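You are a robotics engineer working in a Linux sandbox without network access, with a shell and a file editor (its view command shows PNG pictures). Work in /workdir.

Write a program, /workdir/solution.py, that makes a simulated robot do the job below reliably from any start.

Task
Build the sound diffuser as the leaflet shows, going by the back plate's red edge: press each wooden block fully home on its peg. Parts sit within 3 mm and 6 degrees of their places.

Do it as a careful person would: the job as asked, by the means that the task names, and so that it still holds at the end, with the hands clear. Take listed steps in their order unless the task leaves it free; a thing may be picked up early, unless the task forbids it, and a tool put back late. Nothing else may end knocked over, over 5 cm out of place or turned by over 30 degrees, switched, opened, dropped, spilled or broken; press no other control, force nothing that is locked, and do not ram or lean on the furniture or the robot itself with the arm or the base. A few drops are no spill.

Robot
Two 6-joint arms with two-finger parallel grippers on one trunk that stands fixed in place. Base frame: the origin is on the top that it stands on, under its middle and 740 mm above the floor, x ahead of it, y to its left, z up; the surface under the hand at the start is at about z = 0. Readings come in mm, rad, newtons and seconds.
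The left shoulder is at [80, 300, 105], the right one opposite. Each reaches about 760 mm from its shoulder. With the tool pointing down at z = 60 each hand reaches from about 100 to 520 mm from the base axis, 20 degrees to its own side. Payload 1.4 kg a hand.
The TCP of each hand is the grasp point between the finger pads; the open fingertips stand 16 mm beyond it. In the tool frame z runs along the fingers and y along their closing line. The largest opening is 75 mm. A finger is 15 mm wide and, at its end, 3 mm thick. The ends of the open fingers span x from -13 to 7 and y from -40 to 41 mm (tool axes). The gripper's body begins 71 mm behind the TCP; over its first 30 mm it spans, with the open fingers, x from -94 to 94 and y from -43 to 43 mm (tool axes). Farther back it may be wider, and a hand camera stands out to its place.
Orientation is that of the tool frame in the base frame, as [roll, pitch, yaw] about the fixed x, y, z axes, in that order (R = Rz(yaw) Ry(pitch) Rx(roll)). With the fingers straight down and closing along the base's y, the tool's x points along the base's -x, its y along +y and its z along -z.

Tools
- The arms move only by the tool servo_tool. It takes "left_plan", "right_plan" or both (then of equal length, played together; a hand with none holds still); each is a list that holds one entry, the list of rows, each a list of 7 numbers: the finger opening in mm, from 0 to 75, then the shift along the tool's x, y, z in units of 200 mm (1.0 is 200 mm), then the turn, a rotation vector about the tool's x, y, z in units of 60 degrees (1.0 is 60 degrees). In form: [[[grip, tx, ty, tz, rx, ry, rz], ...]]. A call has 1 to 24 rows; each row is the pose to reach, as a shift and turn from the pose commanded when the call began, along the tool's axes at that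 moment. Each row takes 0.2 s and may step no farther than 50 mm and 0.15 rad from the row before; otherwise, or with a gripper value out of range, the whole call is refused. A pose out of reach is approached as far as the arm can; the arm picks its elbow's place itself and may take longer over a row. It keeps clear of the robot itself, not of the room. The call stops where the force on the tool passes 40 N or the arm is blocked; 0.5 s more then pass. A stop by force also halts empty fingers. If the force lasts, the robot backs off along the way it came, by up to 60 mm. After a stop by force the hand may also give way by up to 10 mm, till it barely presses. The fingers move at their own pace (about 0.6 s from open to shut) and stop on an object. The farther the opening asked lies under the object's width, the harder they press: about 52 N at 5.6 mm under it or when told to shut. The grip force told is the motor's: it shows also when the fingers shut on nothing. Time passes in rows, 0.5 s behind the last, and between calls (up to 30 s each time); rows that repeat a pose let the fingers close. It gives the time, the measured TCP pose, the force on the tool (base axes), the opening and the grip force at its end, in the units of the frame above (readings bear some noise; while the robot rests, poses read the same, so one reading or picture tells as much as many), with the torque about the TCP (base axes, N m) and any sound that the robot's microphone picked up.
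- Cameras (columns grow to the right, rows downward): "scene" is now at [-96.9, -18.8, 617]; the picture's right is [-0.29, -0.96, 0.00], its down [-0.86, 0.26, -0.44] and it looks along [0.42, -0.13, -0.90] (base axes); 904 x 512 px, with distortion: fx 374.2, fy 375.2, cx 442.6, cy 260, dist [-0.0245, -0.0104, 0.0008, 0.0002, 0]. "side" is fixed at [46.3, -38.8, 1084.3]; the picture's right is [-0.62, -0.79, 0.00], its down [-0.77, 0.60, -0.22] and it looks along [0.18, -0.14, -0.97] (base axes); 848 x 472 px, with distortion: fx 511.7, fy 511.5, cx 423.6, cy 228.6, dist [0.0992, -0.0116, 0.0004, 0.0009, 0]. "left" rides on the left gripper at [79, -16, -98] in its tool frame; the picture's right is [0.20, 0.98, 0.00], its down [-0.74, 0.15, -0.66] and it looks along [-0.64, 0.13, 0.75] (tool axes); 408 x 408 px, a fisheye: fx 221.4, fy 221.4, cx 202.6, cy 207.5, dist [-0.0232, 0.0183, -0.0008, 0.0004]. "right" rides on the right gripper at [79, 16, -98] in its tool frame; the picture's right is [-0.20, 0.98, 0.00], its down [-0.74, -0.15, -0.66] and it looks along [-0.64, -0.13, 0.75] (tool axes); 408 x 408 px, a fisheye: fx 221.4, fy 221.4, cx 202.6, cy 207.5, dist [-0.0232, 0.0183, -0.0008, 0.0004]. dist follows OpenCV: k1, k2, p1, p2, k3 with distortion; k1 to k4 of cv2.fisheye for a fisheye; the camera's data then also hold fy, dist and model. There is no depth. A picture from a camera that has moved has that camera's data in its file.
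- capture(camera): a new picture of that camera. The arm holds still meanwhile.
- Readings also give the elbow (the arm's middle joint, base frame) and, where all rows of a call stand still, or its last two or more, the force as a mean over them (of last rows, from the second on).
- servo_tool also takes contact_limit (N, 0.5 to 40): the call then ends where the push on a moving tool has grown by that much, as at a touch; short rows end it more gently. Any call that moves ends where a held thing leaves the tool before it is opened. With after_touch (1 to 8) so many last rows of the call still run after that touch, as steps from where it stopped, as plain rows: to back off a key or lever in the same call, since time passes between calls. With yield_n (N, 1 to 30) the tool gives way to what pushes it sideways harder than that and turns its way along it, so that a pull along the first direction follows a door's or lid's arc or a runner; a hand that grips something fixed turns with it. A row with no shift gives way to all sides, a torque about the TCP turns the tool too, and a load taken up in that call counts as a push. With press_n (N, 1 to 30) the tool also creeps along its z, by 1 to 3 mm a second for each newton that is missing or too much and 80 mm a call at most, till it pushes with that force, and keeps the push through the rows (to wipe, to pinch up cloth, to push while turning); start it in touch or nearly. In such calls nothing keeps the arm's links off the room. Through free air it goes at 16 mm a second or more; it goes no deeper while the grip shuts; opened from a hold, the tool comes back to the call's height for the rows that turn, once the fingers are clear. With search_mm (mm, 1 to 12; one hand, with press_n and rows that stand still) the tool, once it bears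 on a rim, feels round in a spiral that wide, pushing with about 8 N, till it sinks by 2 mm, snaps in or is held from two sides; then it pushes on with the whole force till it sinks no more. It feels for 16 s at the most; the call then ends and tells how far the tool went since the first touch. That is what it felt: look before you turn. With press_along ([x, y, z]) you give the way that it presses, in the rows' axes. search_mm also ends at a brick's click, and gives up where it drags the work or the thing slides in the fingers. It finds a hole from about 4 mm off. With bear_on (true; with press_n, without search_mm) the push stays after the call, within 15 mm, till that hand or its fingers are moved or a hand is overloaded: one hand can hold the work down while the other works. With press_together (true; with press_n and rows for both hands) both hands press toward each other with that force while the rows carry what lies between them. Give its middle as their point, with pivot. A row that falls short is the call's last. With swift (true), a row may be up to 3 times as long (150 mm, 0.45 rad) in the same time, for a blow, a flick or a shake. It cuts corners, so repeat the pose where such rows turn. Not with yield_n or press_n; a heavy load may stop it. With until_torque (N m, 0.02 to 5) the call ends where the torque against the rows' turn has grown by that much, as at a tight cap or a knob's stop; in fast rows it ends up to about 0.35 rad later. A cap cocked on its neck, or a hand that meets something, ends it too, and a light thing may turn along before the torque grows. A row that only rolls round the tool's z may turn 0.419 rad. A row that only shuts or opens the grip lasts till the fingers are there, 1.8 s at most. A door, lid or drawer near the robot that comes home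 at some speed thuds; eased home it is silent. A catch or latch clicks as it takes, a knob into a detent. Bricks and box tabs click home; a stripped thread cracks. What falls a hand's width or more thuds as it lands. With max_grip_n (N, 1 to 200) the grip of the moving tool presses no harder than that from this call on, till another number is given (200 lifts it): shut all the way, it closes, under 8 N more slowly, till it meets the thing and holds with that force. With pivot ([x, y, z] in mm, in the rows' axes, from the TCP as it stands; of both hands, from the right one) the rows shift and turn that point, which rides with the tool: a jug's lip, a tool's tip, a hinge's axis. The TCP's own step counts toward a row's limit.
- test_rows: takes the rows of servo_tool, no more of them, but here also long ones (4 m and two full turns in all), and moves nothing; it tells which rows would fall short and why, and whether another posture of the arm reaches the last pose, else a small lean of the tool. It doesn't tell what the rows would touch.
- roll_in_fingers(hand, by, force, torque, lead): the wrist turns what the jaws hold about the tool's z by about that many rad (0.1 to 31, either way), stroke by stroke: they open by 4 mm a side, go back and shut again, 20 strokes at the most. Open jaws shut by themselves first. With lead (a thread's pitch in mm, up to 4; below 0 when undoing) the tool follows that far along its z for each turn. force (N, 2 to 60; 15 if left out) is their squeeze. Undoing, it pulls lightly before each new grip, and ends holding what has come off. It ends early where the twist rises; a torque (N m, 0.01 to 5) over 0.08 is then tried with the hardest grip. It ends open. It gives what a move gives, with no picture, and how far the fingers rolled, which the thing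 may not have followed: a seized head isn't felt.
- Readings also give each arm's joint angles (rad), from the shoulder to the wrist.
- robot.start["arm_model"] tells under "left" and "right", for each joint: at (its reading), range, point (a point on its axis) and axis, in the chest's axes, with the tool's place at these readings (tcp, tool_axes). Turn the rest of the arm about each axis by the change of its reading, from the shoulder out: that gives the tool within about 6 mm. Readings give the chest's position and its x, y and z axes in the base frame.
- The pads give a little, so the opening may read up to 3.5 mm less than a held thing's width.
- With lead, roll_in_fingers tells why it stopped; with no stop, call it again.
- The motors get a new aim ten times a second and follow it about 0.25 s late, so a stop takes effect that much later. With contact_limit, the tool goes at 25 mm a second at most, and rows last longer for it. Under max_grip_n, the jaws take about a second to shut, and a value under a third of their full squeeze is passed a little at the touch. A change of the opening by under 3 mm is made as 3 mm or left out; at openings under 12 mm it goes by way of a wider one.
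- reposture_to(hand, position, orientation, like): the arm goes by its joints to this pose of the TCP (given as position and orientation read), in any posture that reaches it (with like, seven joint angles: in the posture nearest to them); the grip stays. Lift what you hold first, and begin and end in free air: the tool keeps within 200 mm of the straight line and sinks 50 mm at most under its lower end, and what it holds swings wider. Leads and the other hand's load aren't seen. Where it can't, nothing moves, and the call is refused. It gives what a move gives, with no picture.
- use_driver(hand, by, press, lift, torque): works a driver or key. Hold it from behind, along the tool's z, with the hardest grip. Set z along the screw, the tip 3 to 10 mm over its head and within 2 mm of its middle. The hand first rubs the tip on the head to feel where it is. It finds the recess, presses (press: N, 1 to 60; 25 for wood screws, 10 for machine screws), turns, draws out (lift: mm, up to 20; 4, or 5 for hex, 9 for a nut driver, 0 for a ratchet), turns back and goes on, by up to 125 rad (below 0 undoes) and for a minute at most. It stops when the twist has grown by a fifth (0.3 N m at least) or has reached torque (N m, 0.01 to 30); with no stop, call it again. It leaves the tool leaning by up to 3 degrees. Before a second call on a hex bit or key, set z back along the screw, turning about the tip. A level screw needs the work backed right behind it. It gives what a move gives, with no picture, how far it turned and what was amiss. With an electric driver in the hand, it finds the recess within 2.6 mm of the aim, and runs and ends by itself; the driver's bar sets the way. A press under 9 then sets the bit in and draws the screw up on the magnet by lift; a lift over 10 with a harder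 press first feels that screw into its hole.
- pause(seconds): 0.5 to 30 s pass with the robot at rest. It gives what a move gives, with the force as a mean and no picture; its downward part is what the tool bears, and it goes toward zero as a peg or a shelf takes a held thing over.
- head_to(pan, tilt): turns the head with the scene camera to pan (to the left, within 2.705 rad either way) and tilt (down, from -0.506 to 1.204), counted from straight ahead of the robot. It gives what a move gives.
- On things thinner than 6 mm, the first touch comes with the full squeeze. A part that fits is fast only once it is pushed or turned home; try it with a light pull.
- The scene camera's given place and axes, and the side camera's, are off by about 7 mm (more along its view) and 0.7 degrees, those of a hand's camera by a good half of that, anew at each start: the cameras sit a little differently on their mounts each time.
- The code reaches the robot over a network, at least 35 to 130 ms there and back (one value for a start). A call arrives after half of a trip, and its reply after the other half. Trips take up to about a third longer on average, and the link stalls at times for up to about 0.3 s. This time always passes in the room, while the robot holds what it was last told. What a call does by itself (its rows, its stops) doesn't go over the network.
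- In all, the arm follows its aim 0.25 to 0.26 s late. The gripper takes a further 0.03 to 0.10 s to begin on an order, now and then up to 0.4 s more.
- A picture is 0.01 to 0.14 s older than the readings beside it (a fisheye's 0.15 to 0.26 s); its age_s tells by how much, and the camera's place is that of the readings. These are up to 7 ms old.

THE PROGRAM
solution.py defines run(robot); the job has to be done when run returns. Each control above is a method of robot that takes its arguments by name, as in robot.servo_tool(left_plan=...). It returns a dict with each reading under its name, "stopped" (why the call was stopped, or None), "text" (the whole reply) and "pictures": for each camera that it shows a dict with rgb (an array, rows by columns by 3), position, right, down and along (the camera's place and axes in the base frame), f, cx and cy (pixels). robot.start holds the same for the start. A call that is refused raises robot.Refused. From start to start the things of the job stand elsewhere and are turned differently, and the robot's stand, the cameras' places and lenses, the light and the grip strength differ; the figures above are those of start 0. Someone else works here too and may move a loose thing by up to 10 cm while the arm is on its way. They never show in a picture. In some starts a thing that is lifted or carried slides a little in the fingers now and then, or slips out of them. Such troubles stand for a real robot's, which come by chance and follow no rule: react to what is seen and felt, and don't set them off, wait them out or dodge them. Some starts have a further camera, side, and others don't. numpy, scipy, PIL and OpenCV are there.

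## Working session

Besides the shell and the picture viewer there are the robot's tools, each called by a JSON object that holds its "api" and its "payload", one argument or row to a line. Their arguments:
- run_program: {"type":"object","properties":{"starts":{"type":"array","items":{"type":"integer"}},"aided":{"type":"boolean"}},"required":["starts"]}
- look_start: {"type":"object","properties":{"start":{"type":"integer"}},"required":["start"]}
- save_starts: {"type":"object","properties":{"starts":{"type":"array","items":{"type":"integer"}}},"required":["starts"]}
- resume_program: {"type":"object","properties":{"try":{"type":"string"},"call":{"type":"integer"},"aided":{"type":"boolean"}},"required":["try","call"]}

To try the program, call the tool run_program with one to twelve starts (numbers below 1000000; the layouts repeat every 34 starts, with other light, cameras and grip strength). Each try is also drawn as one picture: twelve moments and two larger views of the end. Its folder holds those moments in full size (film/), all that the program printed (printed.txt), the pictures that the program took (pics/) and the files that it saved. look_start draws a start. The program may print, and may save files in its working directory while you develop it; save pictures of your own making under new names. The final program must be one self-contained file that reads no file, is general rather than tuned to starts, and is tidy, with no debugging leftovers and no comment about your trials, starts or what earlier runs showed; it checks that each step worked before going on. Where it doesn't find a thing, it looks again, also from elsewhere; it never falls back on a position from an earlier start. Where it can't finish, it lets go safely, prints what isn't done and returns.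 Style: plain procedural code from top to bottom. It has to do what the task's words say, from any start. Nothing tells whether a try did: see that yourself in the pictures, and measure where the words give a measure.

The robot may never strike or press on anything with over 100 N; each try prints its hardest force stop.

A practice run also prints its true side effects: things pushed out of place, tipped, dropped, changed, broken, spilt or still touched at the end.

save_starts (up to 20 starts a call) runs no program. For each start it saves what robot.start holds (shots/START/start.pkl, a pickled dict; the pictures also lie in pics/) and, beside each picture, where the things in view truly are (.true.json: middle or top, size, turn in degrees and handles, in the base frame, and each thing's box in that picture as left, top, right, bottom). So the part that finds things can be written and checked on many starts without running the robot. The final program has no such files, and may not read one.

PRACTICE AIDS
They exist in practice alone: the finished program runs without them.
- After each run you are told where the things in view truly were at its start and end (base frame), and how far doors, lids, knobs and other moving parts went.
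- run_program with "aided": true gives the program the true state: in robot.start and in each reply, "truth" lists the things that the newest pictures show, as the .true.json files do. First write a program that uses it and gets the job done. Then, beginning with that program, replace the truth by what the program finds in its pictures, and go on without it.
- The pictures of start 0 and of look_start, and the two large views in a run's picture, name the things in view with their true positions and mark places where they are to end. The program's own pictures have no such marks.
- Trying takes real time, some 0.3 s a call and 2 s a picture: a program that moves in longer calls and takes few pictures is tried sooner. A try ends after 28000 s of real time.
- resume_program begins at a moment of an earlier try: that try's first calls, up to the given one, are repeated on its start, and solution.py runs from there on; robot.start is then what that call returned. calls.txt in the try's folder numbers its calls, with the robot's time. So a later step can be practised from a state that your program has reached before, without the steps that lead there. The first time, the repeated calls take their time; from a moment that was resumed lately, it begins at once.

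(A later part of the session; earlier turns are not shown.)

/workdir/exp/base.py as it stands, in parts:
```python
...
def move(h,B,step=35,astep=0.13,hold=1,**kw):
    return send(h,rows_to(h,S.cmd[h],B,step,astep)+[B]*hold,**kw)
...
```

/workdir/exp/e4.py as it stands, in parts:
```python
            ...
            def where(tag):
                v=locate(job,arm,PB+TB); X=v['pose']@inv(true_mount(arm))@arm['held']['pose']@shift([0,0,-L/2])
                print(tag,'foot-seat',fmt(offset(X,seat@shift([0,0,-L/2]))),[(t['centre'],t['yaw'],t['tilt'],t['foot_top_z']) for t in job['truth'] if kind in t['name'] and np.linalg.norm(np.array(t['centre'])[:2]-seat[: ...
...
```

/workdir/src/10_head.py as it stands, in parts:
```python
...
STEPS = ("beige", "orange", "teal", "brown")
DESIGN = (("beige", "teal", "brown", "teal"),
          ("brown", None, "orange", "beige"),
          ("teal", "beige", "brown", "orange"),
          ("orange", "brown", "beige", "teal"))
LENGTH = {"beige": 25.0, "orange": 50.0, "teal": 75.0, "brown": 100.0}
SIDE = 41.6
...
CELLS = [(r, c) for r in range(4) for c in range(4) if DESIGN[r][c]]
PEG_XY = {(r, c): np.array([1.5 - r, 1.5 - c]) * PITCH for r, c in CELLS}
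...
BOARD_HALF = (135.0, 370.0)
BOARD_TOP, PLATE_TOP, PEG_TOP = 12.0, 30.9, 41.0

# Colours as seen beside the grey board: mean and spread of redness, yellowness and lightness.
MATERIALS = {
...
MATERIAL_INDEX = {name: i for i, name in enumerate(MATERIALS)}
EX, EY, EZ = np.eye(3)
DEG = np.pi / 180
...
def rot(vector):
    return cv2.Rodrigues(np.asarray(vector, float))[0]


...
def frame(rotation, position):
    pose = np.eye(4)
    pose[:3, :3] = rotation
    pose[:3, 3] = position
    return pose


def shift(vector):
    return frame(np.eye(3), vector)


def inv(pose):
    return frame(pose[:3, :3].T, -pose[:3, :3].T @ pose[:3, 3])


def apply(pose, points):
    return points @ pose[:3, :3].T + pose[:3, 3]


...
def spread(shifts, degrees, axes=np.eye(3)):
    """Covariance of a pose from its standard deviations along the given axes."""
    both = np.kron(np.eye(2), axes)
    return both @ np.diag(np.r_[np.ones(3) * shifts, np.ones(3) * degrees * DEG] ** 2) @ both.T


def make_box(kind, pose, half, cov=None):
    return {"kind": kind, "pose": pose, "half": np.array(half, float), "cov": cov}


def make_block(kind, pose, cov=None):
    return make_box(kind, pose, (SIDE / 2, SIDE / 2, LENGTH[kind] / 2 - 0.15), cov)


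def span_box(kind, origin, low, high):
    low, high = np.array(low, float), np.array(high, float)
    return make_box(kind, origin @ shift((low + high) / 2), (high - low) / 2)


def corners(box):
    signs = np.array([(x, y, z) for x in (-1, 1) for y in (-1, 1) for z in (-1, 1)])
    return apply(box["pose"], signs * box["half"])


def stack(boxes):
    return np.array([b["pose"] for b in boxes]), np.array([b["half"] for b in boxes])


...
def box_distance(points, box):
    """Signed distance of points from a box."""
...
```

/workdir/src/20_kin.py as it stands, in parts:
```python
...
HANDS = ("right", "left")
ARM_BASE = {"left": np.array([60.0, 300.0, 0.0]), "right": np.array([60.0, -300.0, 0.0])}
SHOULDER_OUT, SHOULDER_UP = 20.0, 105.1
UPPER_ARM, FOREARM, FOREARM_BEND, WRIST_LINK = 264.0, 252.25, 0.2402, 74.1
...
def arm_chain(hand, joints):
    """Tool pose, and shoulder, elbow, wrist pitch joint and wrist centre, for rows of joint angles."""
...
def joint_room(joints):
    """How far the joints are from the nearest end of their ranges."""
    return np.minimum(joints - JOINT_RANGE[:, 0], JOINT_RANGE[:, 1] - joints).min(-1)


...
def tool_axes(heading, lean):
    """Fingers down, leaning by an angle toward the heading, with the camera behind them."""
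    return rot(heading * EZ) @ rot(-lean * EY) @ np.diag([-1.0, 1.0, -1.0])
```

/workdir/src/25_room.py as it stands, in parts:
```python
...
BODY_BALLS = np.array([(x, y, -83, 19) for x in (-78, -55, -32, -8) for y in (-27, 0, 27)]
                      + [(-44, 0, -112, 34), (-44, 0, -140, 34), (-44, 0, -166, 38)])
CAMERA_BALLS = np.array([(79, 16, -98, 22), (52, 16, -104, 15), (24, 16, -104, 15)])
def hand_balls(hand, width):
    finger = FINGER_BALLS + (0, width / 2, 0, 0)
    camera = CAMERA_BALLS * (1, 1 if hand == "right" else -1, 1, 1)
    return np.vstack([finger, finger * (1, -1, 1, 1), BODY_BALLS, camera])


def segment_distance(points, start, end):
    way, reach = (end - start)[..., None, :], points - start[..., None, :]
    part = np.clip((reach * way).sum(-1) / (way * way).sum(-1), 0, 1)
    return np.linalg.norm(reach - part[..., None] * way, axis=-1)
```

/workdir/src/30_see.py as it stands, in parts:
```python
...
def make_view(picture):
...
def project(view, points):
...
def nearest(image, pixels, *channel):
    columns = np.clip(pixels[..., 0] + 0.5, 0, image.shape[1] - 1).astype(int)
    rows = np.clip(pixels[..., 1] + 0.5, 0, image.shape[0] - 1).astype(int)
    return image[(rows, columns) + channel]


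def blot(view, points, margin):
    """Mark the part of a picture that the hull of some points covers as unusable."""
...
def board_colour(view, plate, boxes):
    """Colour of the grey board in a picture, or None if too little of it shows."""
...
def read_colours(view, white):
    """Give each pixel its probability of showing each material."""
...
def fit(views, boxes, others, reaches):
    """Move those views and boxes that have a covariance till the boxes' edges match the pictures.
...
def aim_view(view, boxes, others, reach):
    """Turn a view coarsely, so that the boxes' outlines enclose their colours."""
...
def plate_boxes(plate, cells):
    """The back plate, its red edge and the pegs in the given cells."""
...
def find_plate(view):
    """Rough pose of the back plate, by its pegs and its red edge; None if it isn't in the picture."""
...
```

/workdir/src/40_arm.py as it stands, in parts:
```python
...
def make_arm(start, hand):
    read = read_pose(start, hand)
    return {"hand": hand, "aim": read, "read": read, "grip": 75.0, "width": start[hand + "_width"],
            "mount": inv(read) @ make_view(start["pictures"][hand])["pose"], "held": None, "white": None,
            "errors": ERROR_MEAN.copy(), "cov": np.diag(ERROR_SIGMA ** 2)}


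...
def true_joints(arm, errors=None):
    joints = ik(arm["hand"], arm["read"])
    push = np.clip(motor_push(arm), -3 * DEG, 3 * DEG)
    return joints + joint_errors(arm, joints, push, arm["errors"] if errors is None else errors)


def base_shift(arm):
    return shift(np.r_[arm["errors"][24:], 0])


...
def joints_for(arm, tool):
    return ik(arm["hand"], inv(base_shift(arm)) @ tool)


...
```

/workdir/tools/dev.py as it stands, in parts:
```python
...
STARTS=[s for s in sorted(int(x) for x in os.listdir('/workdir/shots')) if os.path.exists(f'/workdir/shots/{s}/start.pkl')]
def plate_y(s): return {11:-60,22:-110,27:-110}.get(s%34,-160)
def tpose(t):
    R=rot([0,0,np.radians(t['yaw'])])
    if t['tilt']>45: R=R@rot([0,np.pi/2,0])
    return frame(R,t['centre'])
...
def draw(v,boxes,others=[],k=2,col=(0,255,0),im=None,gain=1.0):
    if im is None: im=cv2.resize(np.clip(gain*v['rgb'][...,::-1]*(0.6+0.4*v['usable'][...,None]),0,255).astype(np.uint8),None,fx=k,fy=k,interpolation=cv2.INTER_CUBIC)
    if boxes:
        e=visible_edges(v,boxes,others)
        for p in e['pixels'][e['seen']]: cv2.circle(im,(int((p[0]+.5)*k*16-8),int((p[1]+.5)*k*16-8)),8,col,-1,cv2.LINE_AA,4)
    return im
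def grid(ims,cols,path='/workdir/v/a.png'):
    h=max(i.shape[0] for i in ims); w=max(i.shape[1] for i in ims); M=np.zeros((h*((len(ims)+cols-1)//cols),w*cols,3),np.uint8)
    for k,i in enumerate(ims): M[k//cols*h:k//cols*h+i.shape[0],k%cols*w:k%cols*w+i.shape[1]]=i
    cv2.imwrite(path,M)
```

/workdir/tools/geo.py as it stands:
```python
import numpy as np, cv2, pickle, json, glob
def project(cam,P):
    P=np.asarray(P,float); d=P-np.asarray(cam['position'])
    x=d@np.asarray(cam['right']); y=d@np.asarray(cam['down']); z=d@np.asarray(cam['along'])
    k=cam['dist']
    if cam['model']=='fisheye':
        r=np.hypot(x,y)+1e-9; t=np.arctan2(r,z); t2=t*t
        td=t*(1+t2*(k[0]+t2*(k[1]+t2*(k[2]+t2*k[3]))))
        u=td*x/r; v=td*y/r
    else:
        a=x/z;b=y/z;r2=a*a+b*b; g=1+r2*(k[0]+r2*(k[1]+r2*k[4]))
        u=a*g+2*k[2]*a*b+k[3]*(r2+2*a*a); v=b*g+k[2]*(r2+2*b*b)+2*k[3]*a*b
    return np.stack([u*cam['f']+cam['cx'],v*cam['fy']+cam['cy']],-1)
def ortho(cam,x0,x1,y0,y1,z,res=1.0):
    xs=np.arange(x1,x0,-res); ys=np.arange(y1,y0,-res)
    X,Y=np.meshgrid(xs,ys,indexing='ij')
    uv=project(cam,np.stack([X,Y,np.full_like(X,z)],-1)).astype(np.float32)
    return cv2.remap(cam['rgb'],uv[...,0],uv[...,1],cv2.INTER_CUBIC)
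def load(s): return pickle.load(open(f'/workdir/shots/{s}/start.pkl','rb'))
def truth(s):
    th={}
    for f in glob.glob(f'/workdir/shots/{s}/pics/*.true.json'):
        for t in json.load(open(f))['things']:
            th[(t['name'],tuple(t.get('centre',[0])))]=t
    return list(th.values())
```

```bash
cd /workdir && cat >> src/25_room.py <<'E'


def block_balls(block):
    reach = block["half"] - 5
    levels = np.linspace(-reach[2], reach[2], int(reach[2] / 15) + 2)
    points = [(x, y, z) for x in (-reach[0], reach[0]) for y in (-reach[1], reach[1]) for z in levels]
    return np.c_[apply(block["pose"], np.array(points)), np.full(len(points), 7.0)]


def ball_room(points, radii, boxes):
    """Least distance from the boxes and the table, for each row of balls."""
    room = (points[..., 2] - radii).min(-1)
    middle = points.mean(-2)
    size = (np.linalg.norm(points - middle[:, None], axis=-1) + radii).max(-1)
    lowest = room.copy()
    for box in boxes:
        top = box["pose"][2, 3] + np.abs(box["pose"][2, :3]) @ box["half"]
        near = np.nonzero((lowest < top + 30) & (box_distance(middle, box) < size + 30))[0]
        room[near] = np.minimum(room[near], (box_distance(points[near], box) - radii).min(-1))
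    return room


def arm_room(arm, joints, width, boxes, held=None):
    """For rows of joint angles, the arm's least distance from the boxes, and from the robot itself."""
    tool, (shoulder, elbow, pitch, wrist) = arm_chain(arm["hand"], joints)
    balls = hand_balls(arm["hand"], width)
    if held is not None:
        balls = np.vstack([balls, block_balls(held)])
    hand = balls[:, :3] @ tool[:, :3, :3].transpose(0, 2, 1) + tool[:, None, :3, 3]
    limbs = np.stack([shoulder + (elbow - shoulder) * t for t in (0.4, 0.7, 1)]
                     + [elbow + (pitch - elbow) * t for t in (0.25, 0.5, 0.75, 1)] + [(pitch + wrist) / 2], 1)
    foot = ARM_BASE[arm["hand"]]
    own = np.min([(segment_distance(hand, shoulder, elbow) - balls[:, 3]).min(1) - 58,
                  (segment_distance(hand, foot, foot + SHOULDER_UP * EZ) - balls[:, 3]).min(1) - 72,
                  (segment_distance(hand, 0 * EZ, 600 * EZ) - balls[:, 3]).min(1) - 55,
                  segment_distance(limbs, 0 * EZ, 600 * EZ).min(1) - 100], 0)
    moved = base_shift(arm)[:3, 3]
    return np.minimum(ball_room(hand + moved, balls[:, 3], boxes), ball_room(limbs + moved, 42.0, boxes)), own


def reach_room(arm, joints):
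    """How far the joints are from their stops, and from a stretched elbow or a folded wrist."""
    read = joints - arm["errors"][:6]
    return np.min([joint_room(read), read[..., 2] - FOREARM_BEND - 0.3, 1.4 - np.abs(read[..., 4])], 0)


def arm_boxes(arm):
    """Boxes round an arm as it stands."""
    tool, (shoulder, elbow, pitch, wrist) = arm_chain(arm["hand"], true_joints(arm))
    across = np.cross(elbow - shoulder, pitch - elbow)
    across /= np.linalg.norm(across)
    boxes = [span_box("robot", shift(ARM_BASE[arm["hand"]]), (-42, -42, 0), (42, 42, 130)),
             span_box("robot", tool, (-96, -55, -200), (10, 55, -64)),
             span_box("robot", tool, (-50, -55, -64), (8, 55, 16)),
             span_box("robot", tool, (10, -35, -120), (100, 35, -78))]
    for start, end, pieces in ((shoulder, elbow, 3), (elbow, pitch, 3), (pitch, wrist, 1)):
        way = (end - start) / np.linalg.norm(end - start)
        axes, half = np.c_[np.cross(across, way), across, way], np.linalg.norm(end - start) / pieces / 2 + 25
        for i in range(pieces):
            boxes.append(make_box("robot", frame(axes, start + (end - start) * (i + 0.5) / pieces), (42, 42, half)))
    return [dict(box, pose=base_shift(arm) @ box["pose"]) for box in boxes]


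def fittings(plate):
    """The cleats that hold the back plate, and its hangers."""
    cleats = [span_box("brown", plate, np.r_[np.minimum(a, b), BOARD_TOP], np.r_[np.maximum(a, b), 22])
              for sign in ((1, 1), (1, -1), (-1, 1), (-1, -1))
              for a, b in np.array([((100, 70), (111, 111)), ((70, 100), (111, 111))]) * sign]
    return cleats + [span_box("beige", plate, (100, y - 12, BOARD_TOP), (123, y + 12, 24)) for y in (-61, 61)]


def board_box(plate):
    return span_box("board", plate, (-BOARD_HALF[0], -BOARD_HALF[1], 0), BOARD_HALF + (BOARD_TOP,))


def fixtures(job):
    """All that stands on the table but for the loose blocks, with the zone past the board's right end."""
    plate = job["plate"]
    return [board_box(plate), span_box("plate", plate, (-111, -111, 0), (123, 111, 24)),
            span_box("zone", plate, (-180, -700, 0), (200, -BOARD_HALF[1] - 22, 125)), job["leaflet"]
            ] + built_boxes(job)


def built_boxes(job):
    """The back plate with its free pegs and the blocks that are home."""
    return (plate_boxes(job["plate"], [cell for cell in CELLS if cell not in job["done"]])
            + [make_block(DESIGN[r][c], seat_pose(job, (r, c))) for r, c in job["done"]])


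def seat_pose(job, cell):
    return job["plate"] @ shift(np.r_[PEG_XY[cell], PLATE_TOP + LENGTH[DESIGN[cell[0]][cell[1]]] / 2])


def leaflet_box(x, y, yaw):
    """The leaflet, from the middle of its lower edge."""
    face = frame(rot(yaw * EZ) @ rot(LEAFLET_LEAN * EY), (x, y, 0))
    return span_box("leaflet", face, (0, -LEAFLET_SIZE[0] / 2, 0), (100, LEAFLET_SIZE[0] / 2, LEAFLET_SIZE[1]))
E
python3 - <<'E'
import re
p='/workdir/src/10_head.py'; s=open(p).read()
s=s.replace("BOARD_TOP, PLATE_TOP, PEG_TOP = 12.0, 30.9, 41.0\n","BOARD_TOP, PLATE_TOP, PEG_TOP = 12.0, 30.9, 41.0\nLEAFLET_SIZE, LEAFLET_LEAN = (420.0, 297.0), 0.468\n")
open(p,'w').write(s)
E
cat > src/60_plan.py <<'E'
# ---------------------------------------------------------------- choosing grasps and places

PICK_WIDTH, RELEASE_WIDTH = 60.0, 53.0
LEANS = np.arange(-180, 180, 10) * DEG
QUARTERS = np.array([frame(rot(k * 90 * DEG * EZ), (0, 0, 0)) for k in range(4)])


@functools.lru_cache(maxsize=None)
def grasp_table(kind):
    """Tool poses in a block's frame, at its top, middle and socket and from all round, and their costs."""
    end = LENGTH[kind] / 2 - min(10, LENGTH[kind] / 4)
    tools = np.array([frame(tool_axes(0, lean), (0, 0, z)) @ shift((0, 0, -8)) for z in (end, 0, -end) for lean in LEANS])
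    balls = np.vstack([BODY_BALLS, CAMERA_BALLS])
    points = balls[:, :3] @ tools[:, :3, :3].transpose(0, 2, 1) + tools[:, None, :3, 3]
    room = (box_distance(points, make_block(kind, np.eye(4))) - balls[:, 3]).min(1)
    inward = np.sign(tools[:, 2, 3].round(3)) * np.tile(np.cos(LEANS), 3)
    return tools, np.where((room > 8) & (inward > -0.4), np.exp(-room / 8) + 0.1 * (inward != 0) * (1 - inward), np.inf)


def tool_costs(arm, tools, width, boxes, lift):
    """Cost of each tool pose, reached from straight above: it grows as room runs short."""
    costs = np.full(tools.shape[:-2], np.inf)
    able = (tools[..., 2, 2] < -0.3) & (np.abs(tools[..., 2, 1]) < 0.45)
    joints = joints_for(arm, tools[able])
    slack = np.minimum(reach_room(arm, joints), reach_room(arm, joints_for(arm, shift(lift * EZ) @ tools[able])) + 0.02)
    able[able] = slack > 0.07
    joints, slack = joints[slack > 0.07], slack[slack > 0.07]
    room, own = arm_room(arm, joints, width, boxes)
    cost = (2 * np.exp(-np.clip(room, 0, 30) / 3) + np.exp(-slack / 0.1) + np.exp(-np.maximum(own, 0) / 10)
            + 0.4 * (1 + tools[able][:, 2, 2]))
    costs[able] = np.where((room > 0.5) & (own > 0), cost, np.inf)
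    return costs


def grasp_costs(job, kind, poses, boxes):
    """Costs of holding a block that rests in the given poses, by pose, quarter turn, and hand with grasp."""
    grasps, own_costs = grasp_table(kind)
    usable = np.isfinite(own_costs)
    tools = poses[:, None, None] @ QUARTERS[:, None] @ grasps[usable]
    costs = np.full((len(poses), 4, len(HANDS), len(grasps)), np.inf)
    for i, hand in enumerate(HANDS):
        costs[:, :, i, usable] = tool_costs(job["arms"][hand], tools, PICK_WIDTH, boxes, 40) + own_costs[usable]
    return costs.reshape(len(poses), 4, -1)


def entry_height(job, cell):
    """How far above its seat a block is clear of its neighbours and its peg."""
    heights = [LENGTH[DESIGN[r][c]] for r, c in job["done"] if max(abs(r - cell[0]), abs(c - cell[1])) == 1]
    return max(heights + [PEG_TOP - PLATE_TOP])


def seat_costs(job, cell, boxes):
    """Costs of pressing a block home, by quarter turn and hand with grasp."""
    grasps = grasp_table(DESIGN[cell[0]][cell[1]])[0]
    usable = np.nonzero((LEANS > -15 * DEG) & (LEANS < 45 * DEG))[0]
    tools = seat_pose(job, cell) @ QUARTERS[:, None] @ grasps[usable]
    costs = np.full((4, len(HANDS), len(grasps)), np.inf)
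    for i, hand in enumerate(HANDS):
        far = np.linalg.norm(tools[..., :2, 3] - ARM_BASE[hand][:2], axis=-1) / 470
        costs[:, i, usable] = (tool_costs(job["arms"][hand], tools, RELEASE_WIDTH, boxes, entry_height(job, cell) + 15)
                               + far ** 4 + 0.5 * (LEANS[usable] - 15 * DEG) ** 2)
    return costs.reshape(4, -1)


def resting_poses(job, kind, boxes, lying):
    """Free places on the board where a block can stand, or also lie."""
    x, y = np.meshgrid(np.arange(-95, 96, 10.0), np.arange(-330, 331, 10.0))
    points = apply(job["plate"], np.c_[x.ravel(), y.ravel(), np.full(x.size, BOARD_TOP + 10)])
    things = [box for box in boxes if box["kind"] != "board"]
    free = np.min([box_distance(points, box) for box in things], 0)
    turns = [(rot(yaw * DEG * EZ), LENGTH[kind] / 2) for yaw in (0, 30, 60)]
    turns += [(rot(yaw * DEG * EZ) @ rot(90 * DEG * EY), SIDE / 2) for yaw in range(0, 360, 30) if lying]
    poses = []
    while free.max() > 42:
        spot = points[np.where(free > 42, np.minimum(free, 100), 0).argmax()]
        free[np.linalg.norm(points - spot, axis=1) < 55] = 0
        poses += [frame(axes, np.r_[spot[:2], BOARD_TOP + height]) for axes, height in turns]
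    poses = np.array(poses).reshape(-1, 4, 4)
    balls = block_balls(make_block(kind, np.eye(4)))
    points = balls[:, :3] @ poses[:, :3, :3].transpose(0, 2, 1) + poses[:, None, :3, 3]
    room = np.min([box_distance(points, box).min(1) - 7 for box in things], 0)
    on_board = (np.abs(apply(inv(job["plate"]), points)[..., :2]) < np.array(BOARD_HALF) - 12).all((1, 2))
    return poses[(room > 12) & on_board]


def make_move(block, picks, choice, target, places, cost, cell=None):
    """A move of one block with the chosen hand and grasp, in the best quarter turns."""
    grasps = grasp_table(block["kind"])[0]
    grasp = grasps[choice % len(grasps)]
    turn = QUARTERS[picks[:, choice].argmin()]
    return {"block": block, "hand": HANDS[choice // len(grasps)], "grasp": turn @ grasp, "cell": cell, "cost": cost,
            "target": target @ QUARTERS[places[:, choice].argmin()] @ inv(turn)}


def obstacles(job, *left_out):
    return fixtures(job) + [b for b in job["blocks"] if all(b is not other for other in left_out)]


def plan_block(job, block, cell, stops):
    """First move of the cheapest way of a block to a cell, putting it down at most so often on the way."""
    kind, boxes = block["kind"], obstacles(job, block)
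    picks, seats = grasp_costs(job, kind, block["pose"][None], boxes)[0], seat_costs(job, cell, boxes)
    pick, to_go = picks.min(0) + block["trouble"], seats.min(0)
    if stops and np.isfinite(pick).any():
        poses = resting_poses(job, kind, boxes, stops > 2)
        if len(poses):
            rests = grasp_costs(job, kind, poses, boxes)
            rest = rests.min(1)
            for _ in range(stops):
                by_way_of = rest + 0.8 + (rest + to_go).min(1)[:, None]
                to_go = np.minimum(seats.min(0), by_way_of.min(0))
    choice = (pick + to_go).argmin()
    cost = pick[choice] + to_go[choice]
    if to_go[choice] < seats[:, choice].min():
        spot = by_way_of[:, choice].argmin()
        return make_move(block, picks, choice, poses[spot], rests[spot], cost)
    return make_move(block, picks, choice, seat_pose(job, cell), seats, cost, cell)


def plan_aside(job, block, wanted):
    """The cheapest move of a block out of the way of the wanted one."""
    boxes = obstacles(job, block)
    picks = grasp_costs(job, block["kind"], block["pose"][None], boxes)[0]
    poses = resting_poses(job, block["kind"], boxes, True)
    poses = poses[np.linalg.norm(poses[:, :2, 3] - wanted["pose"][:2, 3], axis=1) > 130]
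    if not len(poses):
        return {"cost": np.inf}
    rests = grasp_costs(job, block["kind"], poses, boxes)
    totals = picks.min(0) + block["trouble"] + rests.min(1) + 0.7 * (poses[:, 2, 2] < 0.5)[:, None]
    spot, choice = np.unravel_index(totals.argmin(), totals.shape)
    return make_move(block, picks, choice, poses[spot], rests[spot], totals.min())


def plan_move(job, cell):
    """The next move toward filling a cell, or None if there is none."""
    wanted = [b for b in job["blocks"] if b["kind"] == DESIGN[cell[0]][cell[1]]]
    best = {"cost": np.inf}
    for stops, enough in ((0, 1.9), (2, 4.0), (3, 5.0)):
        best = min([best] + [plan_block(job, b, cell, stops) for b in wanted], key=lambda move: move["cost"])
        if best["cost"] < enough:
            return best
    for block in wanted:
        for other in job["blocks"]:
            if other is not block and np.linalg.norm(other["pose"][:2, 3] - block["pose"][:2, 3]) < 150:
                rest = dict(job, blocks=[b for b in job["blocks"] if b is not other])
                later = plan_block(rest, block, cell, 3)["cost"] + 0.8
                if later < best["cost"]:
                    aside = plan_aside(job, other, block)
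                    best = min(best, dict(aside, cost=aside["cost"] + later), key=lambda move: move["cost"])
    return best if np.isfinite(best["cost"]) else None
E
cat > tools/plantest.py <<'E'
exec(open('/workdir/tools/dev.py').read())
def true_job(s,flip=0):
    st=load(s); tr=truth(s)
    job={'arms':{h:make_arm(st,h) for h in HANDS},'plate':shift([295.3,plate_y(s),0]),'done':[]}
    L=[t for t in tr if 'leaflet' in t['name']][0]; yaw=(L['yaw']+90)*DEG
    job['leaflet']=leaflet_box(L['centre'][0]-96.5*np.cos(yaw),L['centre'][1]-96.5*np.sin(yaw),yaw)
    rng=np.random.default_rng(flip); job['blocks']=[]
    for t in tr:
        if 'block' not in t['name']: continue
        P=tpose(t); c=np.array(t['centre'])
        if t['tilt'] not in (0,90):
            side=np.sign(c[0]-295); dev=t['tilt'] if t['tilt']<45 else abs(90-t['tilt'])
            P[:3,:3]=rot(side*dev*DEG*EY)@P[:3,:3]
        if t['tilt']>45 and (flip==1 or flip>1 and rng.random()<0.5): P=P@frame(rot(np.pi*EX),(0,0,0))
        b=make_block(t['name'].split()[0],P); b['trouble']=0; job['blocks'].append(b)
    return job
if __name__=='__main__':
  flip=int(sys.argv[1])
  for s in ([int(x) for x in sys.argv[2:]] or STARTS):
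    job=true_job(s,flip); t0=time.time(); out=[]; n=len(job['blocks'])
    for cell in [c for k in STEPS for c in CELLS if DESIGN[c[0]][c[1]]==k]:
        if not any(b['kind']==DESIGN[cell[0]][cell[1]] for b in job['blocks']): job['done'].append(cell); out.append('--'); continue
        for k in range(8):
            m=plan_move(job,cell)
            if m is None: out.append('FAIL '+DESIGN[cell[0]][cell[1]]+str([b['pose'][:3,3].round().tolist() for b in job['blocks'] if b['kind']==DESIGN[cell[0]][cell[1]]])); job['done'].append(cell); job['blocks'].remove([b for b in job['blocks'] if b['kind']==DESIGN[cell[0]][cell[1]]][0]) if 0 else None; break
            tag=m['hand'][0].upper() if m['cell'] else m['hand'][0]+('s' if m['target'][2,2]>0.5 else 'l')
            if m['block']['kind']!=DESIGN[cell[0]][cell[1]]: tag='*'+tag
            out.append(tag+'%.1f'%m['cost'])
            if m['cell']: job['blocks']=[b for b in job['blocks'] if b is not m['block']]; job['done'].append(cell); break
            m['block']['pose']=m['target']
    print(s,n,len(out),'%.0fs'%(time.time()-t0),' '.join(out),flush=True)
E
export OMP_NUM_THREADS=1; timeout 500 python3 tools/plantest.py 0 0 1 2 3 5 11 12 25
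```

```text
Traceback (most recent call last):
  File "/workdir/tools/plantest.py", line 20, in <module>
    job=true_job(s,flip); t0=time.time(); out=[]; n=len(job['blocks'])
  File "/workdir/tools/plantest.py", line 5, in true_job
    L=[t for t in tr if 'leaflet' in t['name']][0]; yaw=(L['yaw']+90)*DEG
      ~~~~~~~~~~~~~~~~~~~~~~~~~~~~~~~~~~~~~~~~~^^^
IndexError: list index out of range
```

```bash
cd /workdir && cat > /tmp/p.py <<'E'
exec(open('/workdir/tools/dev.py').read())
for s in STARTS:
    print(s,sum('block' in t['name'] for t in truth(s)),[(t['name'],t.get('centre'),t.get('yaw'),t.get('size')) for t in truth(s) if 'block' not in t['name']])
E
python3 /tmp/p.py | cut -c1-250
```

```text
0 15 [('orange t-shirt', [306.0, -685.0, 36.0], None, None)]
1 15 [('diffuser leaflet', [577.0, -228.0, 133.0], -91.0, [420.0, 193.0, 265.0])]
2 15 [('orange t-shirt', [306.0, -685.0, 36.0], None, None)]
3 15 [('diffuser leaflet', [553.0, -226.0, 133.0], -88.0, [420.0, 193.0, 265.0])]
5 15 [('orange t-shirt', [306.0, -685.0, 36.0], None, None)]
6 15 [('diffuser back plate', [306.0, -160.0, 27.0], -90.0, [200.0, 222.0, 29.0])]
7 15 [('orange t-shirt', [306.0, -685.0, 36.0], None, None)]
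8 15 [('orange t-shirt', [306.0, -685.0, 36.0], None, None)]
9 15 [('diffuser leaflet', [561.0, -220.0, 133.0], -85.0, [420.0, 193.0, 265.0])]
10 15 [('orange t-shirt', [306.0, -685.0, 36.0], None, None)]
11 15 [('diffuser back plate', [306.0, -60.0, 27.0], -90.0, [200.0, 222.0, 29.0])]
12 15 [('orange t-shirt', [306.0, -685.0, 36.0], None, None)]
13 15 [('diffuser back plate', [306.0, -160.0, 27.0], -90.0, [200.0, 222.0, 29.0])]
14 15 [('orange t-shirt', [306.0, -685.0, 36.0], None, None)]
15 15 [('orange t-shirt', [306.0, -685.0, 36.0], None, None)]
16 15 [('orange t-shirt', [306.0, -685.0, 36.0], None, None)]
17 15 [('orange t-shirt', [306.0, -685.0, 36.0], None, None)]
18 15 [('orange t-shirt', [306.0, -685.0, 36.0], None, None)]
19 15 [('orange t-shirt', [306.0, -685.0, 36.0], None, None)]
20 15 [('orange t-shirt', [306.0, -685.0, 36.0], None, None)]
21 15 [('diffuser leaflet', [565.0, -188.0, 133.0], -90.0, [420.0, 193.0, 265.0])]
22 15 [('diffuser back plate', [306.0, -110.0, 27.0], -90.0, [200.0, 222.0, 29.0])]
23 15 [('diffuser back plate', [306.0, -160.0, 27.0], -90.0, [200.0, 222.0, 29.0])]
24 15 [('diffuser back plate', [306.0, -160.0, 27.0], -90.0, [200.0, 222.0, 29.0])]
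25 15 [('orange t-shirt', [306.0, -685.0, 36.0], None, None)]
26 15 [('orange t-shirt', [306.0, -685.0, 36.0], None, None)]
27 15 [('diffuser back plate', [306.0, -110.0, 27.0], -90.0, [200.0, 222.0, 29.0])]
28 15 [('diffuser back plate', [306.0, -160.0, 27.0], -90.0, [200.0, 222.0, 29.0])]
30 15 [('orange t-shirt', [306.0, -685.0, 36.0], None, None)]
31 15 [('diffuser back plate', [306.0, -160.0, 27.0], -90.0, [200.0, 222.0, 29.0])]
32 15 [('diffuser back plate', [306.0, -160.0, 27.0], -90.0, [200.0, 222.0, 29.0])]
33 15 [('diffuser back plate', [306.0, -160.0, 27.0], -90.0, [200.0, 222.0, 29.0])]
34 15 [('orange t-shirt', [306.0, -685.0, 36.0], None, None)]
```

```bash
cd /workdir && cat >> src/30_see.py <<'E'


def find_leaflet(view, plate):
    """The leaflet, whose white rim stands out from the table behind the board."""
    half, heights = LEAFLET_SIZE[0] / 2, np.arange(10, 150, 12.0)
    rim = np.array([(0, y, 0) for y in np.linspace(10 - half, half - 10, 30)] + [(0, y, z) for y in (-half, half) for z in heights])
    inward = np.where(rim[:, 2:] > 0, -np.sign(rim[:, 1:2]) * EY, EZ) @ rot(LEAFLET_LEAN * EY).T
    rim = rim @ rot(LEAFLET_LEAN * EY).T
    x, y = (a.ravel() for a in np.meshgrid(np.arange(130, 280, 3.0), np.arange(-200, 200, 5.0)))
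    feet = apply(plate, np.c_[x, y, 0 * x])
    white = cv2.GaussianBlur(view["material"][..., MATERIAL_INDEX["board"]], (0, 0), 1)
    best = (-np.inf,)
    for yaw in np.arctan2(plate[1, 0], plate[0, 0]) + np.arange(-12, 13, 2) * DEG:
        inner, outer = (project(view, feet[:, None] + (rim + step * inward) @ rot(yaw * EZ).T) for step in (6, -6))
        score = ((nearest(white, inner) - nearest(white, outer)) * nearest(view["usable"], outer)).mean(1)
        best = max(best, (score.max(), *feet[score.argmax(), :2], yaw))
    return leaflet_box(*best[1:]), best[0]
E
cat > tools/leaf.py <<'E'
exec(open('/workdir/tools/dev.py').read())
ims=[]; out={}
for s in STARTS:
    st=load(s); v=make_view(st['pictures']['scene'])
    for h in HANDS:
        a=make_arm(st,h)
        for b in arm_boxes(a): blot(v,corners(b),2)
    plate=find_plate(v); PB=plate_boxes(plate,CELLS)
    read_colours(v,board_colour(v,plate,PB))
    v['cov']=spread((7,7,10),0.7); aim_view(v,PB,[],4); fit([v],PB,[],(4,2.5,1.5))
    t=time.time(); L,sc=find_leaflet(v,plate); t=time.time()-t
    foot=apply(L['pose'],np.array([-50,0,-148.5])); yaw=np.arctan2(-L['pose'][0,1],L['pose'][1,1])
    d=np.array([295.3,plate_y(s),0])-plate[:3,3]
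    out[s]=(foot[0]+d[0],foot[1]+d[1],yaw)
    print(s,plate[:2,3],'%.1f'%(np.arctan2(plate[1,0],plate[0,0])/DEG),'foot',foot[:2]+d[:2],'yaw %.0f sc %.2f t %.2f'%(yaw/DEG,sc,t),[(t['centre'][0]-96.5,t['centre'][1],t['yaw']+90) for t in truth(s) if 'leaflet' in t['name']])
    if s in (0,1,2,11,22,25): ims.append(draw(v,[dict(L,kind='brown')],k=1))
pickle.dump(out,open('tools/leaf.pkl','wb')); grid(ims,2)
E
python3 tools/leaf.py
```

```text
0 [ 312. -162.] 0.0 foot [ 497.3 -140. ] yaw -0 sc 0.37 t 0.29 []
1 [ 306. -164.] 0.0 foot [ 485.3 -225. ] yaw -2 sc 0.55 t 0.30 [(480.5, -228.0, -1.0)]
2 [ 292. -158.] 0.0 foot [ 485.3 -215. ] yaw -4 sc 0.72 t 0.30 []
3 [ 296. -164.] 0.0 foot [ 461.3 -225. ] yaw 2 sc 0.23 t 0.30 [(456.5, -226.0, 2.0)]
5 [ 296. -164.] 0.0 foot [ 494.3 -165. ] yaw 2 sc 0.55 t 0.31 []
6 [ 302. -164.] 0.0 foot [ 488.3 -190. ] yaw 2 sc 0.30 t 0.29 []
7 [ 300. -150.] 0.0 foot [473.3 -85. ] yaw -0 sc 0.56 t 0.31 []
8 [ 292. -174.] 0.0 foot [ 494.3 -170. ] yaw -2 sc 0.54 t 0.31 []
9 [ 292. -156.] 0.0 foot [ 473.3 -220. ] yaw 4 sc 0.27 t 0.31 [(464.5, -220.0, 5.0)]
10 [ 312. -166.] 0.0 foot [ 473.3 -115. ] yaw 4 sc 0.51 t 0.31 []
11 [306. -60.] 0.0 foot [491.3 -45. ] yaw -2 sc 0.60 t 0.30 []
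12 [ 284. -162.] 0.0 foot [ 497.3 -195. ] yaw -2 sc 0.74 t 0.30 []
13 [ 312. -162.] 0.0 foot [ 461.3 -130. ] yaw -0 sc 0.43 t 0.29 []
14 [ 300. -166.] 0.0 foot [ 485.3 -150. ] yaw 2 sc 0.44 t 0.30 []
15 [ 302. -160.] 0.0 foot [ 473.3 -190. ] yaw 2 sc 0.49 t 0.30 []
16 [ 292. -154.] 0.0 foot [ 491.3 -180. ] yaw 2 sc 0.48 t 0.30 []
17 [ 296. -170.] 0.0 foot [479.3 -45. ] yaw -6 sc 0.72 t 0.31 []
18 [ 304. -168.] 0.0 foot [ 476.3 -210. ] yaw 2 sc 0.56 t 0.29 []
19 [ 306. -178.] 0.0 foot [ 494.3 -190. ] yaw -2 sc 0.53 t 0.31 []
20 [ 306. -158.] 0.0 foot [ 467.3 -130. ] yaw -2 sc 0.54 t 0.28 []
21 [ 302. -178.] 0.0 foot [ 473.3 -190. ] yaw -0 sc 0.45 t 0.30 [(468.5, -188.0, 0.0)]
22 [ 300. -104.] 0.0 foot [ 491.3 -110. ] yaw -2 sc 0.42 t 0.30 []
23 [ 296. -156.] 0.0 foot [ 488.3 -160. ] yaw -2 sc 0.36 t 0.31 []
24 [ 298. -158.] 0.0 foot [ 497.3 -125. ] yaw -0 sc 0.51 t 0.30 []
25 [ 300. -162.] 0.0 foot [ 494.3 -195. ] yaw -2 sc 0.64 t 0.29 []
26 [ 302. -176.] 0.0 foot [ 485.3 -160. ] yaw -0 sc 0.59 t 0.30 []
27 [ 300. -112.] 0.0 foot [491.3 -60. ] yaw -0 sc 0.40 t 0.28 []
28 [ 296. -160.] 0.0 foot [ 494.3 -180. ] yaw -4 sc 0.40 t 0.29 []
30 [ 296. -164.] 0.0 foot [ 482.3 -160. ] yaw -0 sc 0.46 t 0.30 []
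31 [ 300. -162.] 0.0 foot [ 485.3 -185. ] yaw -4 sc 0.46 t 0.29 []
32 [ 304. -180.] 0.0 foot [ 491.3 -165. ] yaw 2 sc 0.30 t 0.31 []
33 [ 290. -160.] 0.0 foot [ 497.3 -185. ] yaw -0 sc 0.30 t 0.32 []
34 [ 300. -172.] 0.0 foot [ 497.3 -140. ] yaw -0 sc 0.55 t 0.31 []
```

View /workdir/v/a.png

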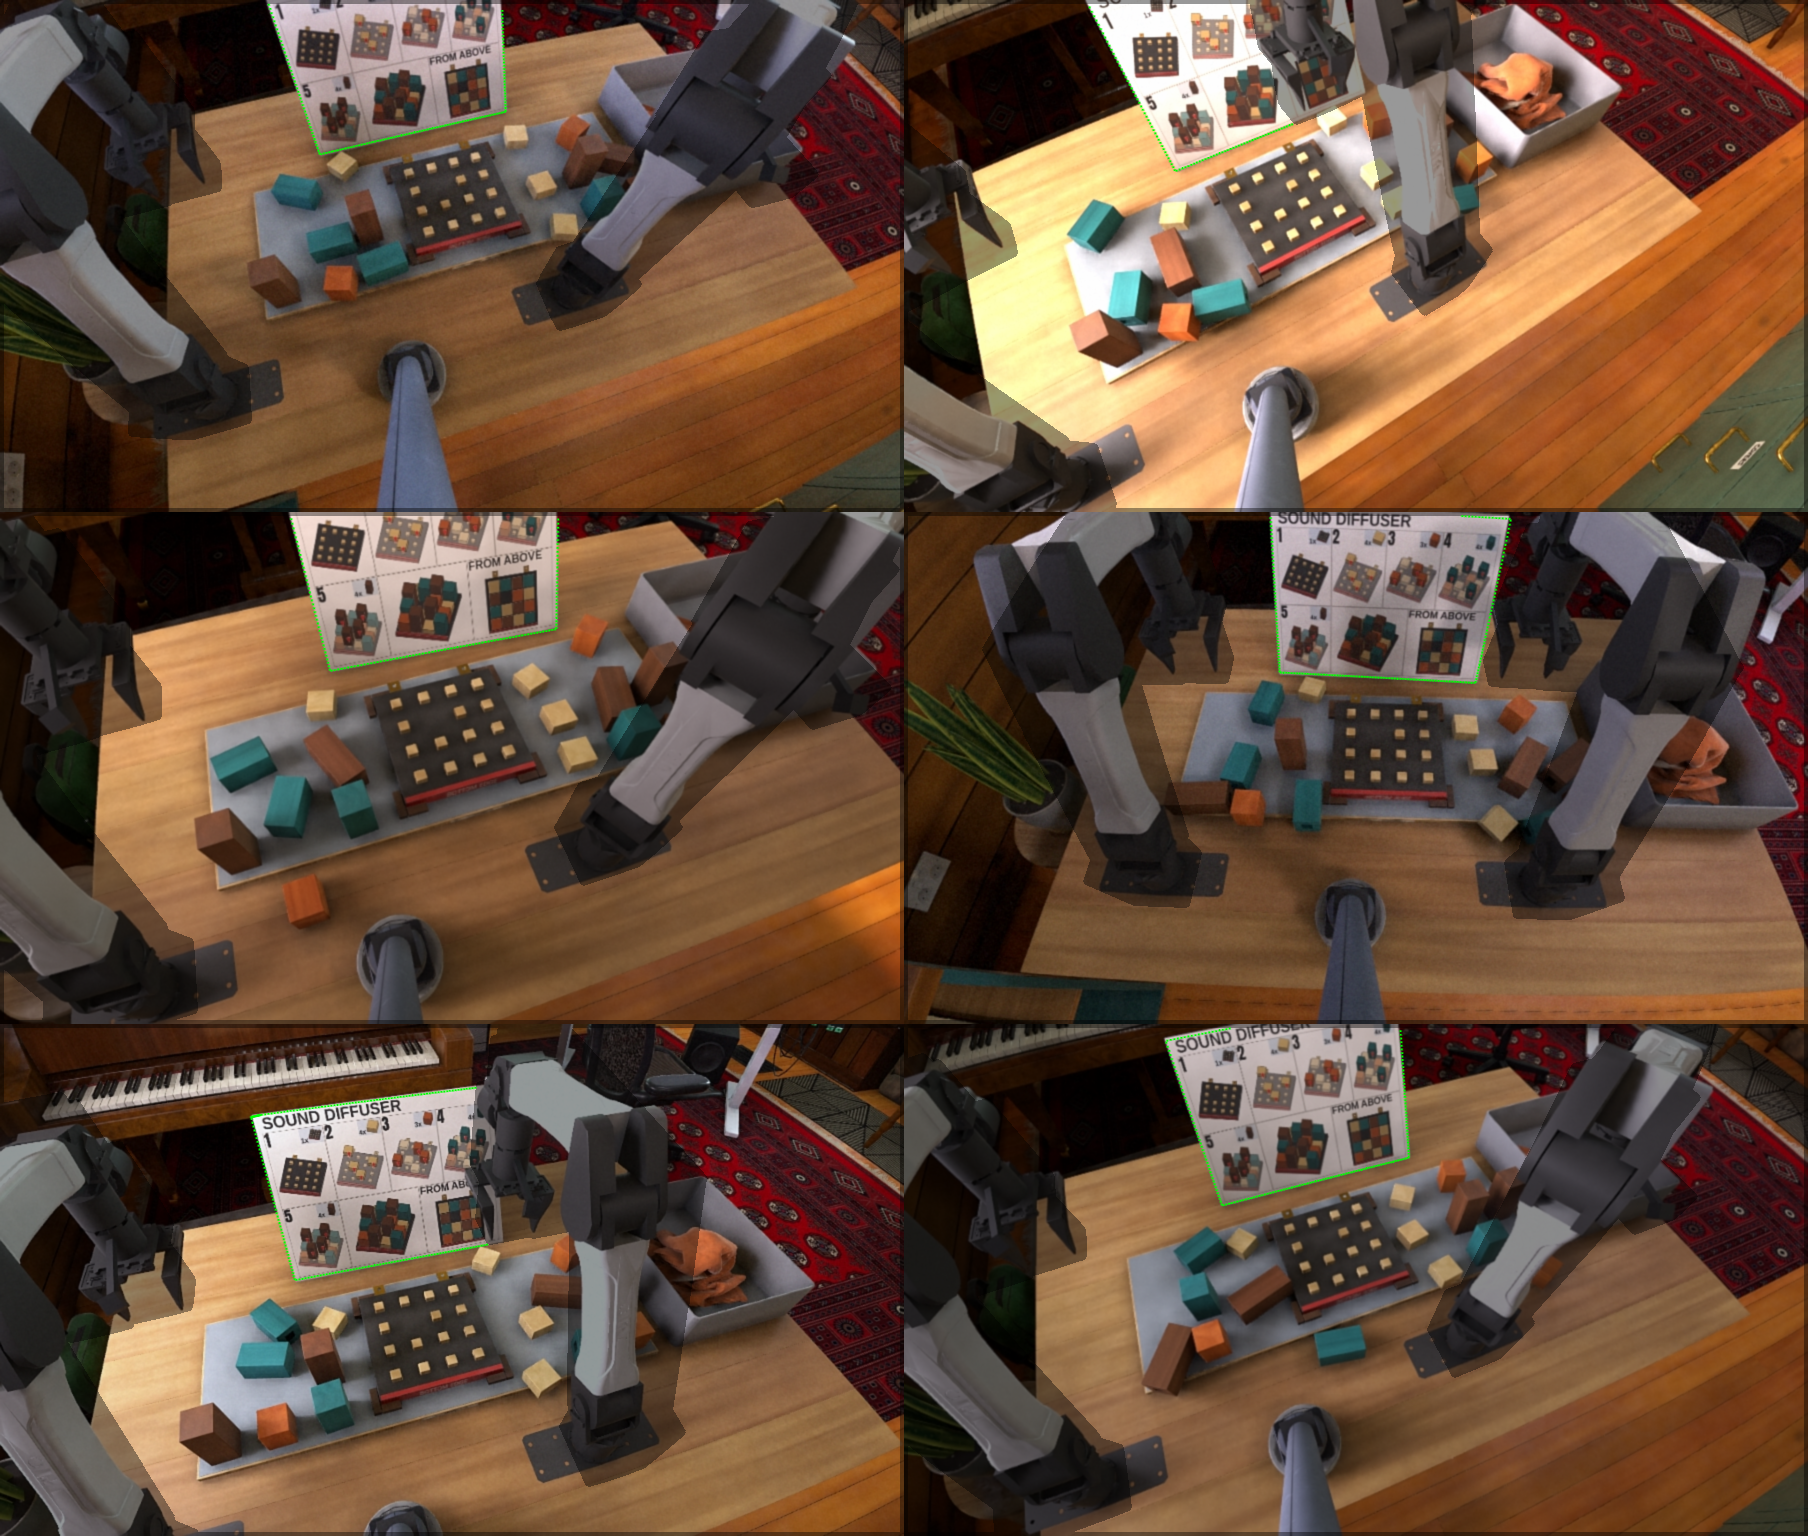

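```bash
cd /workdir && sed -i 's/return span_box("leaflet", face, (0, -LEAFLET_SIZE\[0\] \/ 2, 0)/return span_box("leaflet", face, (-5, -LEAFLET_SIZE[0] \/ 2, 0)/' src/25_room.py && python3 - <<'E'
p='/workdir/tools/plantest.py'; s=open(p).read()
a=s.index("    L=[t for t in tr"); b=s.index("    rng=")
s=s[:a]+"    job['leaflet']=leaflet_box(*pickle.load(open('/workdir/tools/leaf.pkl','rb'))[s])\n"+s[b:]
open(p,'w').write(s)
E
export OMP_NUM_THREADS=1; (timeout 500 python3 tools/plantest.py 0 0 1 2 3 5 11 12 25 > /tmp/a.txt &  timeout 500 python3 tools/plantest.py 1 0 1 2 3 5 11 12 25 > /tmp/b.txt; wait); cat /tmp/a.txt /tmp/b.txt
```

```text
0 15 20 2s R0.6 R0.4 R0.4 FAIL beige[[171.0, -331.0, 25.0]] R0.2 R0.2 R0.2 R0.5 ls1.6 R0.3 rs1.8 R0.3 ll2.5 rs1.4 R0.2 R0.7 R0.5 R0.3 rs1.9 R0.6
1 15 24 5s R0.6 R0.4 R0.5 R0.9 R0.2 R0.2 R0.2 ls1.6 R0.4 ls2.0 R0.3 ll2.6 rs1.5 R0.3 rl3.4 rs1.4 R0.2 R0.7 ls1.6 R0.5 rl1.6 R0.7 rl2.0 R0.9
2 15 20 1s R0.6 R0.4 R0.4 R0.9 R0.2 R0.2 rs2.1 R0.2 R0.4 R0.3 L1.5 ll2.3 rs1.4 R0.2 R0.7 R0.5 ls1.5 R0.3 rs3.3 R0.6
3 15 20 2s R0.6 R0.4 R0.4 FAIL beige[[150.0, -272.0, 21.0]] R0.2 R0.3 R0.3 R0.4 R0.3 R0.3 rs1.8 R0.3 ls1.9 R0.7 ls1.6 R0.5 rs3.2 R0.3 rs2.1 R0.6
5 15 19 2s R0.6 R0.4 R1.2 FAIL beige[[167.0, -303.0, 25.0]] R0.2 R0.2 R0.3 R0.5 R0.5 ll2.5 rs1.5 R0.3 ll2.7 rs1.4 R0.2 R0.7 R0.5 R0.3 R0.9
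11 15 22 4s L1.0 R0.4 R0.5 L1.6 R0.3 R0.5 R0.8 ls2.0 R0.8 rl2.8 rs1.6 R0.4 ll2.1 L0.9 FAIL teal[[150.0, -320.0, 31.0]] R0.8 rs3.1 L0.8 rl2.4 L1.3 rl2.2 L1.0
12 15 20 2s R0.6 R0.4 R0.8 R1.0 R0.2 R0.2 R0.2 R0.5 rs1.5 R0.3 L1.5 ll2.8 rs1.4 R0.2 R0.7 R0.5 ls2.9 R0.3 rl2.6 L1.5
25 15 23 3s R0.6 R0.4 R0.4 ls2.1 R0.6 R0.2 R0.4 rl2.5 rs1.4 R0.2 R0.4 R0.4 ls1.5 R0.3 ll2.4 ls1.4 R0.2 R0.7 R0.5 rs1.4 R0.3 rl1.8 R0.9
0 15 20 2s R0.6 R0.4 R0.4 FAIL beige[[171.0, -331.0, 25.0]] R0.2 R0.2 R0.2 R0.5 ls1.6 R0.3 ls1.8 R0.3 rl3.1 rs1.4 R0.2 R0.7 R0.5 R0.3 rl2.0 R0.9
1 15 23 3s R0.6 R0.4 R0.5 R0.9 R0.2 R0.2 R0.2 rs1.7 R0.4 rs2.5 R0.3 rs2.8 R0.3 ll2.6 ls1.4 R0.2 R0.7 rs1.8 R0.5 rs2.0 R0.3 rl2.0 R0.9
2 15 22 2s R0.6 R0.4 R0.4 R0.9 R0.2 R0.2 ll2.9 ls1.6 R0.3 R0.4 R0.3 rs1.5 R0.3 ll2.3 rs1.4 R0.2 R0.7 R0.5 rs1.6 R0.3 ls3.3 R0.6
3 15 19 2s R0.6 R0.4 R0.4 FAIL beige[[150.0, -272.0, 21.0]] R0.2 R0.3 R0.3 R0.4 R0.3 R0.3 ls1.5 R0.2 rs2.0 R0.7 R1.0 ls1.7 R0.3 rl1.8 R0.9
5 15 19 1s R0.6 R0.4 R1.2 FAIL beige[[167.0, -303.0, 25.0]] R0.2 R0.2 R0.3 R0.5 R0.5 ls1.5 R0.3 ll2.7 rs1.4 R0.2 R0.7 R0.5 R0.3 rs3.3 R0.6
11 15 22 3s L1.0 R0.4 R0.5 L1.6 R0.3 R0.5 R0.8 ls2.6 L1.0 ll2.6 ls1.7 R0.4 ll2.2 L0.9 FAIL teal[[150.0, -320.0, 31.0]] R0.8 rs2.1 R0.9 rs3.0 R0.5 rs2.1 R0.5
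12 15 20 2s R0.6 R0.4 R0.8 R1.0 R0.2 R0.2 R0.2 R0.5 rs1.5 R0.3 rs1.8 R0.3 ls2.2 R0.3 R0.7 R0.5 rs1.5 R0.3 rs1.9 R0.6
25 15 21 2s R0.6 R0.4 R0.4 ls2.1 R0.6 R0.2 R0.4 rs1.5 R0.2 R0.4 R0.4 rs1.5 R0.3 rs2.5 R0.3 R0.7 R0.5 ls1.5 R0.3 ls1.8 R0.6
```

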